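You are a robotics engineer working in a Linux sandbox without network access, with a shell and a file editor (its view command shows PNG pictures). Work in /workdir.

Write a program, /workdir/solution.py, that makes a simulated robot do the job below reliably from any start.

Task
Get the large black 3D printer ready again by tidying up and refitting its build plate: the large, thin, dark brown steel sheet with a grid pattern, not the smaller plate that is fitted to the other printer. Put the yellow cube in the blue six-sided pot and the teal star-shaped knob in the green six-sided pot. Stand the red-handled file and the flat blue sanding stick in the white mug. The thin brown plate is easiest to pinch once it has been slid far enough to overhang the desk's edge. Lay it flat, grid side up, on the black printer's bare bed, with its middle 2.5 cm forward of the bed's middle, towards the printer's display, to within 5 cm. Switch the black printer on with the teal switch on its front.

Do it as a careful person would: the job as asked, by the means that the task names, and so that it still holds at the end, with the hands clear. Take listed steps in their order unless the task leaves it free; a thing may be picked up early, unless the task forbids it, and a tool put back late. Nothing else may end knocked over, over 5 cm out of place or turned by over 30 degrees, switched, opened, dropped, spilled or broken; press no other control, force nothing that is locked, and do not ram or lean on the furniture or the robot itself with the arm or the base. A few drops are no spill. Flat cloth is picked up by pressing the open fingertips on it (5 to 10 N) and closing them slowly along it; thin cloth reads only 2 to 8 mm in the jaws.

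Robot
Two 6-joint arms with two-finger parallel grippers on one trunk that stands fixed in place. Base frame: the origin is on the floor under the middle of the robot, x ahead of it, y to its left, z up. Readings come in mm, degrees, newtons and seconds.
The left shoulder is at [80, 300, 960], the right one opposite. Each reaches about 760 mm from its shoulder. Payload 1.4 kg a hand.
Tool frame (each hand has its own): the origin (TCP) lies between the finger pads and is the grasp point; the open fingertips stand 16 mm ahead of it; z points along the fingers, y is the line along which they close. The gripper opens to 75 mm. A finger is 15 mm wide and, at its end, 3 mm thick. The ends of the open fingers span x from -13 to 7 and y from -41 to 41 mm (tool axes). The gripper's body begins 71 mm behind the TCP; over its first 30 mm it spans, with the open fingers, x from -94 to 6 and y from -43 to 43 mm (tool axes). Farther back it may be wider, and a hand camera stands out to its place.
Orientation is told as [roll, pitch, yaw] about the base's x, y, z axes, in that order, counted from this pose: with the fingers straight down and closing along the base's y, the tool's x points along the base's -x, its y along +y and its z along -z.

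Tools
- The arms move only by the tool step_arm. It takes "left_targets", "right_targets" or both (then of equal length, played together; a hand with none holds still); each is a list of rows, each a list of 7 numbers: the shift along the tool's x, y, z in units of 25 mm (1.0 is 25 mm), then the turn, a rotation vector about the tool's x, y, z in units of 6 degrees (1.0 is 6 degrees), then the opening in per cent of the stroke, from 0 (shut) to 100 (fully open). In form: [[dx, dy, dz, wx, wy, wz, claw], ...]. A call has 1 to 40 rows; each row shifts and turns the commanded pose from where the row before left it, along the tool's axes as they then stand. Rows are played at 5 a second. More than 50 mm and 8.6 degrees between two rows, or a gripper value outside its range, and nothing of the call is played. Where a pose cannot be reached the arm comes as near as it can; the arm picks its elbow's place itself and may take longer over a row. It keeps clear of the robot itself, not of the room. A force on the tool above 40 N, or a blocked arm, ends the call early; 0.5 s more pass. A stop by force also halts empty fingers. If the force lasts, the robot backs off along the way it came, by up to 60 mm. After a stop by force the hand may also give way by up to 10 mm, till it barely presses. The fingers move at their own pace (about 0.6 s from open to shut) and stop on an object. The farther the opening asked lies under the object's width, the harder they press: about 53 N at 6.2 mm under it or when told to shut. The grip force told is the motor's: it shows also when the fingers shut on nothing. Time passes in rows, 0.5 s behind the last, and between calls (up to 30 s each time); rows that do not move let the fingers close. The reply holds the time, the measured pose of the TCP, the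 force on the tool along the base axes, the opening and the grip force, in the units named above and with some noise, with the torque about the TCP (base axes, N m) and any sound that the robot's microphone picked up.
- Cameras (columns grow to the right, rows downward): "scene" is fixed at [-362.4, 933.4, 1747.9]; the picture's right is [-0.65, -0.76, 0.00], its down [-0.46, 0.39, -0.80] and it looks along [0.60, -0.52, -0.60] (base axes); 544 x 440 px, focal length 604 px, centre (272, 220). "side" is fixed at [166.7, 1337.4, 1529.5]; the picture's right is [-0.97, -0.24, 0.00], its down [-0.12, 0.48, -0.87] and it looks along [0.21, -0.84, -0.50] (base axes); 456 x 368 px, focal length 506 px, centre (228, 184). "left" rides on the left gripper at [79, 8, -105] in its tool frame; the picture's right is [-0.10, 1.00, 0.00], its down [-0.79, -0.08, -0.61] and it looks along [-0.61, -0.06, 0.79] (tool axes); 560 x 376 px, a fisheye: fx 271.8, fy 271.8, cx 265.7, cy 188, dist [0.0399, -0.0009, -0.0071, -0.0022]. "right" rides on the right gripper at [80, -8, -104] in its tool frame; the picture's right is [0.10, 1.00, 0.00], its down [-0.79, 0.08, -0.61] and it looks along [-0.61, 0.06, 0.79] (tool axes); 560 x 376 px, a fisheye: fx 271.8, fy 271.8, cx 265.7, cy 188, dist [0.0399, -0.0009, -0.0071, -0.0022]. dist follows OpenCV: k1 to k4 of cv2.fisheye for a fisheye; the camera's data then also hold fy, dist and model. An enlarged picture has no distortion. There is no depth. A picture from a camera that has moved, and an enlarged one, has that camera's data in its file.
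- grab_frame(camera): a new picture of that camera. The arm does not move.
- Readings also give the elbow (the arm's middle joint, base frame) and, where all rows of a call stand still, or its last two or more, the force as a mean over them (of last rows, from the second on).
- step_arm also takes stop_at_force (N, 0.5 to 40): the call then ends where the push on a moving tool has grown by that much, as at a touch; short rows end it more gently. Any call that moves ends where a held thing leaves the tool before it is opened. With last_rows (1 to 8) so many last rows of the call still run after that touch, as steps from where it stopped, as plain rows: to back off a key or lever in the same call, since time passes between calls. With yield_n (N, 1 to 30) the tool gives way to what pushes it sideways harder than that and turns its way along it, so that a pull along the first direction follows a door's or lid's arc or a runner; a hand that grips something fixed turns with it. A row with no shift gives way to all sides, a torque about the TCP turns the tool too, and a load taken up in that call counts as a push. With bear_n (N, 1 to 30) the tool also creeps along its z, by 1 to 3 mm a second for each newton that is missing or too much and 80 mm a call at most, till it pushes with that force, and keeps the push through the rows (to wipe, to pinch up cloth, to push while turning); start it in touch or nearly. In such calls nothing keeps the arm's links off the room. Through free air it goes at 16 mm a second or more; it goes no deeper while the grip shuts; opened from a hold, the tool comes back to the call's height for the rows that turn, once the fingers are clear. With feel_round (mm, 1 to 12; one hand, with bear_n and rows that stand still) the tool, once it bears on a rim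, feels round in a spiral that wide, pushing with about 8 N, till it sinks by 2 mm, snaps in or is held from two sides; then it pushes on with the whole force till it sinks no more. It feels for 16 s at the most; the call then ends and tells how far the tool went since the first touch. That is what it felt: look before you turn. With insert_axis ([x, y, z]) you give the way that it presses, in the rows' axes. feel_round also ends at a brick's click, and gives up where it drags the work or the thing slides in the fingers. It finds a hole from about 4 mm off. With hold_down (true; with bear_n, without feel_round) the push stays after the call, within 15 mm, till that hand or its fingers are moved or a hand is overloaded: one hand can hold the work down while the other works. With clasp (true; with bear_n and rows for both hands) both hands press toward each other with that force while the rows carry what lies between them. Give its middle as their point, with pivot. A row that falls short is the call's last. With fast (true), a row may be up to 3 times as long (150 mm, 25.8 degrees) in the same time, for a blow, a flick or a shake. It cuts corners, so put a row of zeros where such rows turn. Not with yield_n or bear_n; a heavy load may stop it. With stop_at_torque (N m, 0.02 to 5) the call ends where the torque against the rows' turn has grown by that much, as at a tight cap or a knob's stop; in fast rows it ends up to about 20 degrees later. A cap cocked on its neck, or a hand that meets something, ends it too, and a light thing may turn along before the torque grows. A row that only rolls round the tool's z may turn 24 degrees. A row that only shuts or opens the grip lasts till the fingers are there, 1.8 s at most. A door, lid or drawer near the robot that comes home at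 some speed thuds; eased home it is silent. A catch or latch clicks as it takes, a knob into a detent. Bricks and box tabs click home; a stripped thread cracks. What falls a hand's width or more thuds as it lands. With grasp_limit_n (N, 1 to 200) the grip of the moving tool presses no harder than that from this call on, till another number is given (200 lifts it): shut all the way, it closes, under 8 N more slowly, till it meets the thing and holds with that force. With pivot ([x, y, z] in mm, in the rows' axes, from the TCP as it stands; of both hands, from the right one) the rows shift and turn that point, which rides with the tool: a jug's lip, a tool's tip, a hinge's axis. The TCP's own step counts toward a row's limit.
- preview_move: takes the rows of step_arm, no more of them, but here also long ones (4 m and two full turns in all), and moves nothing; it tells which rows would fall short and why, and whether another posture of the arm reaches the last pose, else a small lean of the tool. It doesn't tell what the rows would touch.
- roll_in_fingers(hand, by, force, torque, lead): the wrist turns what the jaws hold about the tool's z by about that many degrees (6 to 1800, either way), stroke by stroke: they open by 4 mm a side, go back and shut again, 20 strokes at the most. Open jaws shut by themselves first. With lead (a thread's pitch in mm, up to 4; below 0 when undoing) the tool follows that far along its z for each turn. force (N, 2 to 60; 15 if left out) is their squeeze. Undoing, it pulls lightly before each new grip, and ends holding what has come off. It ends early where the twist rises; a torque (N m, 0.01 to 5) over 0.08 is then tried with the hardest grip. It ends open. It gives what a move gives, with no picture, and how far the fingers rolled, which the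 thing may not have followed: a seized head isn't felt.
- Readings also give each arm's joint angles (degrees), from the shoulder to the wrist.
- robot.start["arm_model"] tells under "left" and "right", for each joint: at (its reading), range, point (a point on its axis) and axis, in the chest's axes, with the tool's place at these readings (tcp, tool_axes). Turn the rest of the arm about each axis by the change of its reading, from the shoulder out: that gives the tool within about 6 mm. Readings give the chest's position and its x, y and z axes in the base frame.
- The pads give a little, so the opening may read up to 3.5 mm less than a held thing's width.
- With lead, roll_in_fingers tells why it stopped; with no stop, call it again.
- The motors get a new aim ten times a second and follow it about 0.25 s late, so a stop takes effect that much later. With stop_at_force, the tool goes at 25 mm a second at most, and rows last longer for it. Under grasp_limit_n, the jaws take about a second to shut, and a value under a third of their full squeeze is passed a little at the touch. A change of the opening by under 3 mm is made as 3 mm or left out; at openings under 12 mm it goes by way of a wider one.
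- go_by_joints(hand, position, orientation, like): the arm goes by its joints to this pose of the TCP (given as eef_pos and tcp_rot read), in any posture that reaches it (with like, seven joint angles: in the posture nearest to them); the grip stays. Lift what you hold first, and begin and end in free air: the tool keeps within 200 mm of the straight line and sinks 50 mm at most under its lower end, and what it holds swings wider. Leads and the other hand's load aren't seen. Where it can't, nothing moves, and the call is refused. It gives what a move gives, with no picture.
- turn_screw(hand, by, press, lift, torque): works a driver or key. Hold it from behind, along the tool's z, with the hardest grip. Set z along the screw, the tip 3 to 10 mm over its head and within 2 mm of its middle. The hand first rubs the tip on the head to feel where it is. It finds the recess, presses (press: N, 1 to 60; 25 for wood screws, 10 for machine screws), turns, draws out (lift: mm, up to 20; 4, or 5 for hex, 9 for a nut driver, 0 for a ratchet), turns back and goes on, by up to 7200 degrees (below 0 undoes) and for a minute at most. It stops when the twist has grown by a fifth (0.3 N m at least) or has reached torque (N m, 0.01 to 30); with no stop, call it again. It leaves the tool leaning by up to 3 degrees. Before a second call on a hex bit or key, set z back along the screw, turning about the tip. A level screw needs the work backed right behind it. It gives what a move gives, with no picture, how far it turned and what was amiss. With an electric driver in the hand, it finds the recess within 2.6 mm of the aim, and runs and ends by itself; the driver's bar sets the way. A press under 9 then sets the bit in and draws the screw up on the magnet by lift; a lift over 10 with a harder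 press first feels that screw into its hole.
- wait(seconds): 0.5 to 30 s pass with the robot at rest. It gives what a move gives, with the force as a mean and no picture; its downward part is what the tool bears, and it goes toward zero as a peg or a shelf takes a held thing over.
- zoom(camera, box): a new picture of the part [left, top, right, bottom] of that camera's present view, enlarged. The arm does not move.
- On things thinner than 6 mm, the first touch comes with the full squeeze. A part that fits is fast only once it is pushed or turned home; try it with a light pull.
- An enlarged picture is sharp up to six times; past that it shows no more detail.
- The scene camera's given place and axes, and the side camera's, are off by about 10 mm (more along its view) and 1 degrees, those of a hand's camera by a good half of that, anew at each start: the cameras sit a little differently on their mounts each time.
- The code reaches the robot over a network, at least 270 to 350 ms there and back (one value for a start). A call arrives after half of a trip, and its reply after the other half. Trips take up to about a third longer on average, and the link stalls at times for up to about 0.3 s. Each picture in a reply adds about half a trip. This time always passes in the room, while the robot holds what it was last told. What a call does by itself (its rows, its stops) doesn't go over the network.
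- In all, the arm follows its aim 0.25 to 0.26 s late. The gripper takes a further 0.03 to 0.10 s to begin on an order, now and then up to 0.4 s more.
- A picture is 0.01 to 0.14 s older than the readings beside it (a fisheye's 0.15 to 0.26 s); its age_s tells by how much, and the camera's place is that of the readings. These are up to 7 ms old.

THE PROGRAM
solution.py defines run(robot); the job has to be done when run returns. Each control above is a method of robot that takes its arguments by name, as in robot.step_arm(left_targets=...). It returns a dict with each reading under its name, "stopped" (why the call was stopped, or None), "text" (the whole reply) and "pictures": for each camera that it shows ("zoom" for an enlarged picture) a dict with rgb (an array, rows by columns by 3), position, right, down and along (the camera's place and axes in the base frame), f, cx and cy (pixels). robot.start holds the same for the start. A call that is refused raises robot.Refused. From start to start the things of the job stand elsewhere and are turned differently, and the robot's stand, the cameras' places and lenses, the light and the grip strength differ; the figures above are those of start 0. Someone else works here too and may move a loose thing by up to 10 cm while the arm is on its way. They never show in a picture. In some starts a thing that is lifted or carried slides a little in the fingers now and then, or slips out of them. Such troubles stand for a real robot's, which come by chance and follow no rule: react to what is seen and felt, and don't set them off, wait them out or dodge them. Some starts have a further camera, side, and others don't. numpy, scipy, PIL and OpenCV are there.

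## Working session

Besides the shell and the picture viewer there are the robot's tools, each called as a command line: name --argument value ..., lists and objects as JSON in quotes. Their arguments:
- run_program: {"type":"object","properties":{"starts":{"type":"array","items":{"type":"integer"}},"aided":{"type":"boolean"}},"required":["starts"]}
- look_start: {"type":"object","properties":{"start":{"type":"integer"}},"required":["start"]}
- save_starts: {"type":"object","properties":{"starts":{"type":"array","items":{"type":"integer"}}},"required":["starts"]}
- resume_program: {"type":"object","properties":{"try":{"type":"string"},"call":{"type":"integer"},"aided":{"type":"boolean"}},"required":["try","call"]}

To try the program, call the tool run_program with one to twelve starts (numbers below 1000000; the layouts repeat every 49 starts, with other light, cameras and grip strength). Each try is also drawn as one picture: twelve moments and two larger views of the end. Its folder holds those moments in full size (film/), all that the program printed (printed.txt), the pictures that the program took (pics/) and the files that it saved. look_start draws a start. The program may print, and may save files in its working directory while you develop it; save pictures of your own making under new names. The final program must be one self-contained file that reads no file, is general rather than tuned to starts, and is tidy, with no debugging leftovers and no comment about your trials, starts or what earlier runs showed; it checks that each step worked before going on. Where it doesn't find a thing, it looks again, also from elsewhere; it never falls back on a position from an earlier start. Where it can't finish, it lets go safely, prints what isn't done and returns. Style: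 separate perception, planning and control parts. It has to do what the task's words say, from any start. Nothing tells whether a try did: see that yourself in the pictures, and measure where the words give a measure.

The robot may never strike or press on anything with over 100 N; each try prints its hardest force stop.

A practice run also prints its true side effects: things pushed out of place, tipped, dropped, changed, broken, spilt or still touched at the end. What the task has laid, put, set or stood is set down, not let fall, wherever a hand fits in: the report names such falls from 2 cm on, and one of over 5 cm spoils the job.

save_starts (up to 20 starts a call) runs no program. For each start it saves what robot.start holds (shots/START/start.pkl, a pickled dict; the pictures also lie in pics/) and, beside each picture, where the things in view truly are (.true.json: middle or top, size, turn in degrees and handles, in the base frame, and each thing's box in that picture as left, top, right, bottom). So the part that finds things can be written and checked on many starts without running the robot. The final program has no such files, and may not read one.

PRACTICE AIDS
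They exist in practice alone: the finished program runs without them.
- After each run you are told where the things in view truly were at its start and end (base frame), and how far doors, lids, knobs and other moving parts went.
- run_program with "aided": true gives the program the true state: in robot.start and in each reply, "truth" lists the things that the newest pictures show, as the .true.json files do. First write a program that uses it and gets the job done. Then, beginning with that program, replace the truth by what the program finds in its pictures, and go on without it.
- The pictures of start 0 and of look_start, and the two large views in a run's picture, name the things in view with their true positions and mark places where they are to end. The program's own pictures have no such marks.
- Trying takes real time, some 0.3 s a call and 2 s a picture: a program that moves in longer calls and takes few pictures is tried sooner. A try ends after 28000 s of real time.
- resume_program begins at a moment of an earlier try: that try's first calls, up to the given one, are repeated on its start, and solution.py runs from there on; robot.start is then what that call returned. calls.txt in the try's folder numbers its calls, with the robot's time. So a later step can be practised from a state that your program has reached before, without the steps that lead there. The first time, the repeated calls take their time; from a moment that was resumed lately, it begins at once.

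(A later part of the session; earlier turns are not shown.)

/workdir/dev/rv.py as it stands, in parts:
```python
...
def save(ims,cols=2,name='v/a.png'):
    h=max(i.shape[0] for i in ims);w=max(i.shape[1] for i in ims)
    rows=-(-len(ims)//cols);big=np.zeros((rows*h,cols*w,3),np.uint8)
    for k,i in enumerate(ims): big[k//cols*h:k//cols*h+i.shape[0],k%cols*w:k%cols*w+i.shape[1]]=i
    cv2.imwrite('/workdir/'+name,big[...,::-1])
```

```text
truly, at the start (base frame, mm): test cube middle [505.0, 253.0, 754.0], turned -90.0 degrees; printed plant pot middle [388.0, 392.0, 768.0], turned -175.0 degrees; printed star knob middle [505.0, 183.0, 753.0], turned -90.0 degrees; printed plant pot middle [485.0, 533.0, 768.0], turned -100.0 degrees; hand file middle [385.0, 198.0, 747.0], turned -90.0 degrees; mug middle [690.0, 475.0, 787.0], turned -96.0 degrees; sanding stick middle [440.0, 203.0, 745.0], turned -90.0 degrees; build plate middle [438.0, 173.0, 746.0], turned -90.0 degrees; portal printer bed compartment top [678.0, -290.0, 885.0], turned -90.0 degrees; portal printer power switch middle [405.0, -158.0, 794.0], slid to 0.0 (shut 0.0, open 14.0); portal printer print button middle [411.0, -345.0, 796.0], slid to -0.0 (shut 0.0, open 3.0); portal printer heat button middle [411.0, -385.0, 796.0], slid to -0.0 (shut 0.0, open 3.0); portal printer level button middle [411.0, -425.0, 796.0], slid to -0.0 (shut 0.0, open 3.0); portal printer bed middle [690.0, -290.0, 875.0], slid to -70.0 (shut -70.0, open 90.0); middle desk unit top drawer middle [528.0, 232.0, 627.0], slid to 0.0 (shut 0.0, open 400.0); filament spool middle [475.0, -668.0, 858.0], turned -172.0 degrees
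truly, at the end (base frame, mm): test cube middle [389.0, 392.0, 756.0], turned -77.0 degrees; printed plant pot middle [388.0, 392.0, 768.0], turned -175.0 degrees; printed star knob middle [484.0, 533.0, 756.0], turned -46.0 degrees; printed plant pot middle [485.0, 533.0, 768.0], turned -99.0 degrees; hand file middle [682.0, 484.0, 814.0], turned 47.0 degrees; mug middle [690.0, 475.0, 787.0], turned -96.0 degrees; sanding stick middle [683.0, 511.0, 817.0], turned -91.0 degrees; build plate middle [650.0, -291.0, 891.0], turned -90.0 degrees; portal printer bed compartment top [678.0, -290.0, 885.0], turned -90.0 degrees; portal printer power switch middle [405.0, -172.0, 794.0], slid to 14.0 (shut 0.0, open 14.0); portal printer level button middle [411.0, -425.0, 796.0], slid to -0.0 (shut 0.0, open 3.0); filament spool middle [475.0, -668.0, 858.0], turned -172.0 degrees; portal printer heat button middle [411.0, -385.0, 796.0], slid to -0.0 (shut 0.0, open 3.0); spool stand front roller middle [421.0, -676.0, 762.0], turned to 0.4 degrees (shut 0.0, open 360.0); portal printer print button middle [411.0, -345.0, 796.0], slid to -0.0 (shut 0.0, open 3.0); spool stand middle [475.0, -668.0, 760.0], turned -82.0 degrees
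truly, parts that move: portal printer power switch slides from 0 (shut) to 14 (open) mm: 0 at the start, 0 to 14 on the way, 14 at the end; portal printer print button slides from 0 (shut) to 3 (open) mm: -0 at the start, -0 to -0 on the way, -0 at the end; portal printer heat button slides from 0 (shut) to 3 (open) mm: -0 at the start, -0 to -0 on the way, -0 at the end; portal printer level button slides from 0 (shut) to 3 (open) mm: -0 at the start, -0 to -0 on the way, -0 at the end; portal printer bed slides from -70 (shut) to 90 (open) mm: -70 at the start, -70 to -70 on the way, -70 at the end; middle desk unit top drawer slides from 0 (shut) to 400 (open) mm: 0 at the start, 0 to 0 on the way, 0 at the end; portal printer gantry slides from 0 (shut) to 250 (open) mm: 250 at the start, 250 to 250 on the way, 250 at the end; portal printer print head slides from -135 (shut) to 135 (open) mm: 130 at the start, 130 to 130 on the way, 130 at the end
All done.

start 344: the program ran to its end; ended at 297 s after 152 calls; force stops 0; side effects: none; picture: runs/033_start344/film.png
truly, at the start (base frame, mm): test cube middle [555.0, 125.0, 754.0], turned -90.0 degrees; printed plant pot middle [474.0, 350.0, 768.0], turned 8.0 degrees; printed star knob middle [555.0, 55.0, 753.0], turned -90.0 degrees; printed plant pot middle [428.0, 254.0, 768.0], turned -145.0 degrees; hand file middle [435.0, 70.0, 747.0], turned -90.0 degrees; mug middle [631.0, 331.0, 787.0], turned -40.0 degrees; sanding stick middle [490.0, 75.0, 745.0], turned -90.0 degrees; build plate middle [488.0, 45.0, 746.0], turned -90.0 degrees; portal printer bed compartment top [728.0, -290.0, 885.0], turned -90.0 degrees; portal printer power switch middle [455.0, -158.0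, 794.0], slid to 0.0 (shut 0.0, open 14.0); portal printer print button middle [461.0, -345.0, 796.0], slid to -0.0 (shut 0.0, open 3.0); portal printer heat button middle [461.0, -385.0, 796.0], slid to -0.0 (shut 0.0, open 3.0); portal printer level button middle [461.0, -425.0, 796.0], slid to -0.0 (shut 0.0, open 3.0); middle desk unit top drawer middle [578.0, 232.0, 627.0], slid to 0.0 (shut 0.0, open 400.0); portal printer bed middle [740.0, -290.0, 875.0], slid to -70.0 (shut -70.0, open 90.0); filament spool middle [525.0, -668.0, 858.0], turned -172.0 degrees
truly, at the end (base frame, mm): test cube middle [475.0, 347.0, 756.0], turned -81.0 degrees; printed plant pot middle [474.0, 350.0, 768.0], turned 8.0 degrees; printed star knob middle [429.0, 254.0, 756.0], turned -72.0 degrees; printed plant pot middle [428.0, 254.0, 768.0], turned -145.0 degrees; hand file middle [606.0, 336.0, 814.0], turned 34.0 degrees; mug middle [631.0, 331.0, 787.0], turned -40.0 degrees; sanding stick middle [612.0, 359.0, 817.0], turned 139.0 degrees; build plate middle [695.0, -290.0, 891.0], turned -90.0 degrees; portal printer bed compartment top [728.0, -290.0, 885.0], turned -90.0 degrees; portal printer power switch middle [455.0, -172.0, 794.0], slid to 14.0 (shut 0.0, open 14.0); portal printer level button middle [461.0, -425.0, 796.0], slid to -0.0 (shut 0.0, open 3.0); filament spool middle [525.0, -668.0, 858.0], turned -172.0 degrees; portal printer heat button middle [461.0, -385.0, 796.0], slid to -0.0 (shut 0.0, open 3.0); spool stand front roller middle [471.0, -676.0, 762.0], turned to 0.4 degrees (shut 0.0, open 360.0); portal printer print button middle [461.0, -345.0, 796.0], slid to -0.0 (shut 0.0, open 3.0); spool stand middle [525.0, -668.0, 760.0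], turned -82.0 degrees
truly, parts that move: portal printer power switch slides from 0 (shut) to 14 (open) mm: 0 at the start, 0 to 14 on the way, 14 at the end; portal printer print button slides from 0 (shut) to 3 (open) mm: -0 at the start, -0 to -0 on the way, -0 at the end; portal printer heat button slides from 0 (shut) to 3 (open) mm: -0 at the start, -0 to -0 on the way, -0 at the end; portal printer level button slides from 0 (shut) to 3 (open) mm: -0 at the start, -0 to -0 on the way, -0 at the end; middle desk unit top drawer slides from 0 (shut) to 400 (open) mm: 0 at the start, 0 to 0 on the way, 0 at the end; portal printer bed slides from -70 (shut) to 90 (open) mm: -70 at the start, -70 to -70 on the way, -70 at the end; portal printer gantry slides from 0 (shut) to 250 (open) mm: 250 at the start, 250 to 250 on the way, 250 at the end; portal printer print head slides from -135 (shut) to 135 (open) mm: 130 at the start, 130 to 130 on the way, 130 at the end
All done.

start 345: the program ran to its end; ended at 297 s after 149 calls; force stops 0; side effects: none; picture: runs/033_start345/film.png
truly, at the start (base frame, mm): test cube middle [555.0, 333.0, 754.0], turned -90.0 degrees; printed plant pot middle [400.0, 531.0, 768.0], turned -152.0 degrees; printed star knob middle [555.0, 263.0, 753.0], turned -90.0 degrees; printed plant pot middle [506.0, 465.0, 768.0], turned 77.0 degrees; hand file middle [435.0, 278.0, 747.0], turned -90.0 degrees; mug middle [701.0, 562.0, 787.0], turned 3.0 degrees; sanding stick middle [490.0, 283.0, 745.0], turned -90.0 degrees; build plate middle [488.0, 253.0, 746.0], turned -90.0 degrees; portal printer bed compartment top [728.0, -240.0, 885.0], turned -90.0 degrees; portal printer power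 switch middle [455.0, -108.0, 794.0], slid to 0.0 (shut 0.0, open 14.0); portal printer print button middle [461.0, -295.0, 796.0], slid to -0.0 (shut 0.0, open 3.0); portal printer heat button middle [461.0, -335.0, 796.0], slid to -0.0 (shut 0.0, open 3.0); portal printer level button middle [461.0, -375.0, 796.0], slid to -0.0 (shut 0.0, open 3.0); filament spool middle [525.0, -618.0, 858.0], turned -172.0 degrees; portal printer bed middle [740.0, -240.0, 875.0], slid to -70.0 (shut -70.0, open 90.0); spool stand front roller middle [471.0, -626.0, 762.0], turned to 0.4 degrees (shut 0.0, open 360.0)
truly, at the end (base frame, mm): test cube middle [399.0, 529.0, 756.0], turned -51.0 degrees; printed plant pot middle [400.0, 531.0, 768.0], turned -152.0 degrees; printed star knob middle [505.0, 465.0, 756.0], turned -64.0 degrees; printed plant pot middle [506.0, 465.0, 768.0], turned 77.0 degrees; hand file middle [672.0, 554.0, 814.0], turned 42.0 degrees; mug middle [701.0, 562.0, 787.0], turned 4.0 degrees; sanding stick middle [697.0, 549.0, 817.0], turned 0.0 degrees; build plate middle [695.0, -249.0, 893.0], turned -91.0 degrees; portal printer bed compartment top [728.0, -240.0, 885.0], turned -90.0 degrees; filament spool middle [525.0, -618.0, 858.0], turned -172.0 degrees; spool stand front roller middle [471.0, -626.0, 762.0], turned to 0.4 degrees (shut 0.0, open 360.0); portal printer level button middle [461.0, -375.0, 796.0], slid to -0.0 (shut 0.0, open 3.0); portal printer heat button middle [461.0, -335.0, 796.0], slid to -0.0 (shut 0.0, open 3.0); spool stand middle [525.0, -618.0, 760.0], turned -82.0 degrees; portal printer print button middle [461.0, -295.0, 796.0], slid to -0.0 (shut 0.0, open 3.0)
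truly, parts that move: portal printer power switch slides from 0 (shut) to 14 (open) mm: 0 at the start, 0 to 14 on the way, 14 at the end; portal printer print button slides from 0 (shut) to 3 (open) mm: -0 at the start, -0 to -0 on the way, -0 at the end; portal printer heat button slides from 0 (shut) to 3 (open) mm: -0 at the start, -0 to -0 on the way, -0 at the end; portal printer level button slides from 0 (shut) to 3 (open) mm: -0 at the start, -0 to -0 on the way, -0 at the end; portal printer bed slides from -70 (shut) to 90 (open) mm: -70 at the start, -70 to -70 on the way, -70 at the end; spool stand front roller turns from 0 (shut) to 360 (open) degrees: 0.4 at the start, 0.4 to 0.4 on the way, 0.4 at the end; portal printer print head slides from -135 (shut) to 135 (open) mm: 130 at the start, 130 to 130 on the way, 130 at the end; portal printer gantry slides from 0 (shut) to 250 (open) mm: 250 at the start, 250 to 250 on the way, 250 at the end
All done.
```

View /workdir/runs/033_start339/film.png

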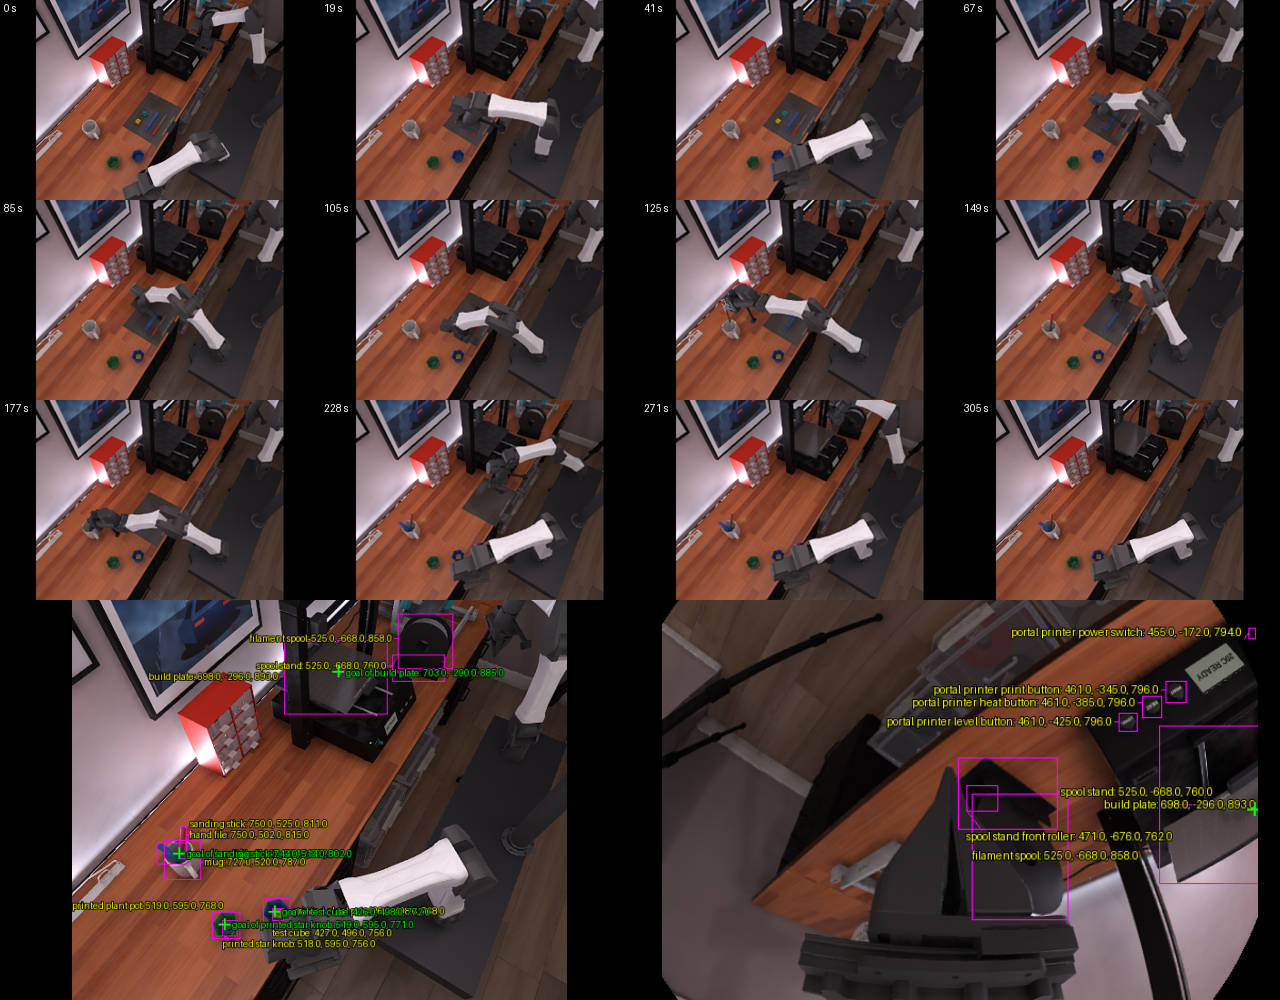

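View /workdir/runs/033_start338/film.png

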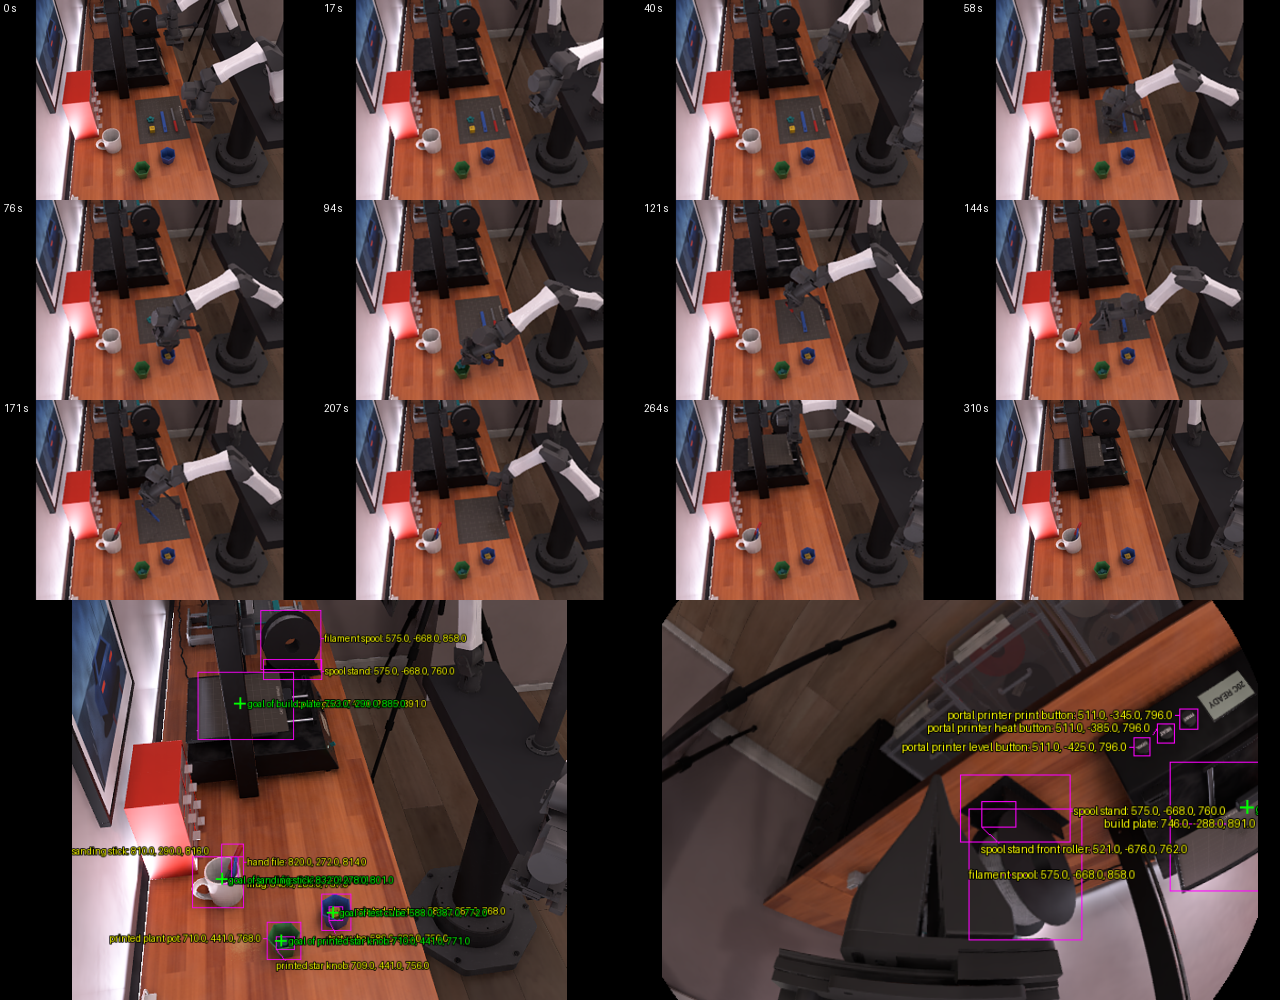

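```bash
cd /workdir && for s in 334 335 336 337 338 339 340 341 342 343 344 345; do echo -n "$s: "; cat runs/033_start$s/printed.txt | tr '\n' '|'; echo; done; ls runs/033_start339/pics | grep png | tr '\n' ' '; echo; ls runs/033_start338/pics | grep png | tr '\n' ' '; cmp solution.py runs/033_start339/solution.py && echo same
```

```text
334: All done.|
335: All done.|
336: All done.|
337: All done.|
338: All done.|
339: All done.|
340: All done.|
341: All done.|
342: All done.|
343: All done.|
344: All done.|
345: All done.|
000_left.png 000_right.png 000_scene.png 000_side.png 005_right.png 009_left.png 011_left.png 014_left.png 016_left.png 019_left.png 022_left.png 027_right.png 029_right.png 033_left.png 036_left.png 042_left.png 049_left.png 051_left.png 058_left.png 064_left.png 067_left.png 069_left.png 076_left.png 088_left.png 093_left.png 095_left.png 098_left.png 107_left.png 118_left.png 122_left.png 125_left.png 127_left.png 129_left.png 139_right.png 141_right.png 143_right.png 146_right.png 148_right.png 150_right.png 170_right.png 177_right.png 180_right.png 182_right.png 191_right.png 
000_left.png 000_right.png 000_scene.png 000_side.png 005_right.png 009_left.png 011_left.png 014_left.png 016_left.png 019_left.png 021_left.png 027_right.png 029_right.png 033_left.png 036_left.png 046_left.png 049_left.png 055_left.png 058_left.png 064_left.png 067_left.png 073_left.png 076_left.png 078_left.png 085_left.png 098_left.png 103_left.png 106_left.png 108_left.png 117_left.png 126_left.png 131_left.png 133_left.png 135_left.png 145_right.png 147_right.png 149_right.png 151_right.png 154_right.png 156_right.png 176_right.png 183_right.png 185_right.png 187_right.png 196_right.png same
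```

```bash
cd /workdir && python3 - <<'E'
from PIL import Image, ImageDraw
import json
items=[('339','122_left'),('339','125_left'),('339','127_left'),('338','131_left'),('338','133_left'),('338','135_left')]
W=Image.new('RGB',(560*3,376*2))
for i,(s,n) in enumerate(items):
    im=Image.open(f'runs/033_start{s}/pics/{n}.png').convert('RGB')
    ImageDraw.Draw(im).text((5,5),s+' '+n,fill='yellow')
    W.paste(im,((i%3)*560,(i//3)*376))
W.save('/tmp/m338.png')
E
grep -nE "open\(|pickle|truth|import |start [0-9]|TODO|debug" solution.py | head -20; wc -l solution.py
```

```text
6:import itertools
7:import math
8:from dataclasses import dataclass, replace
10:import cv2
11:import numpy as np
12:from scipy.ndimage import binary_fill_holes, map_coordinates
1932 solution.py
```

View /tmp/m338.png

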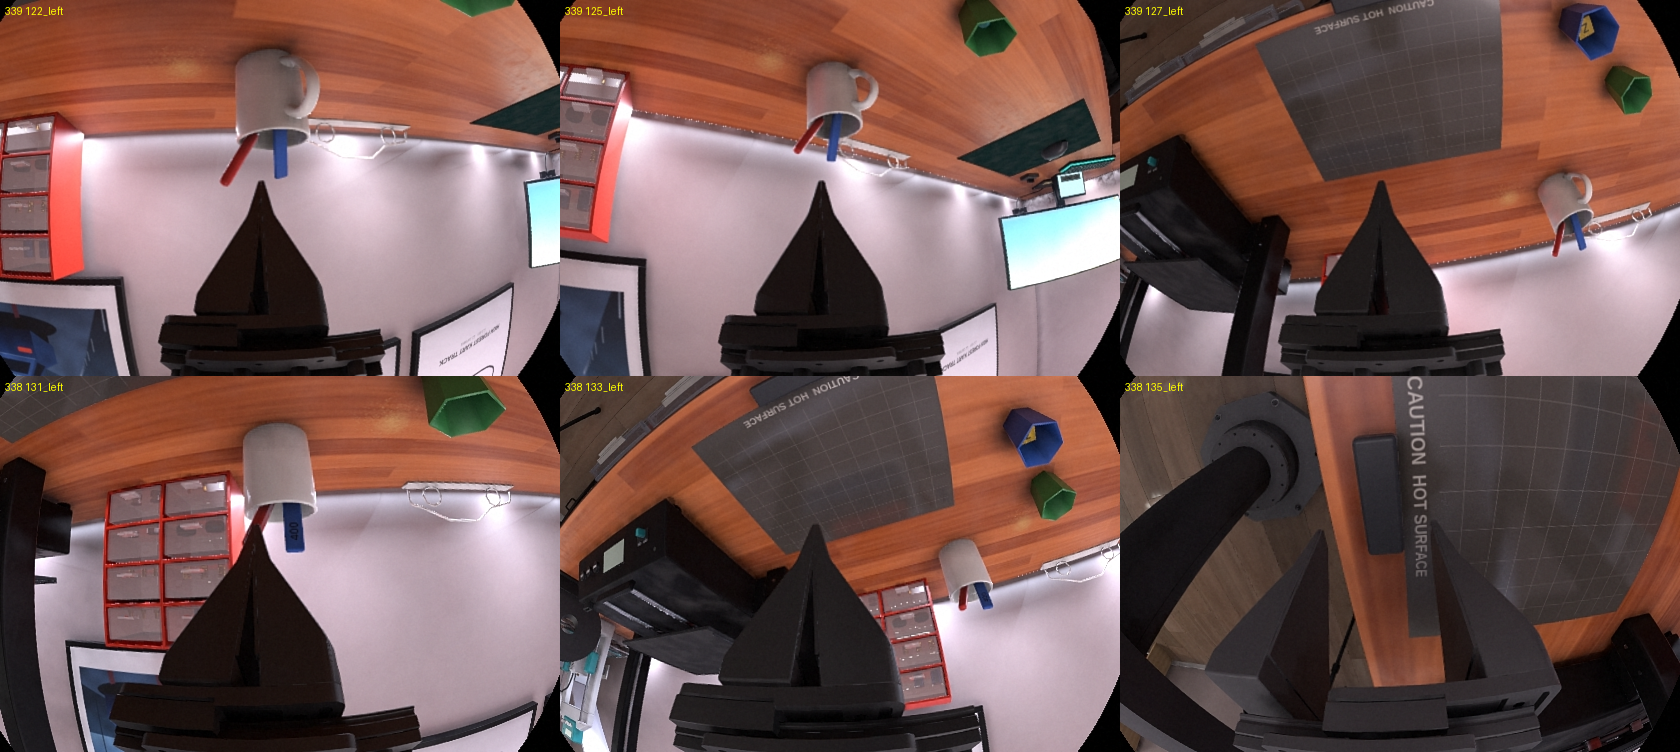

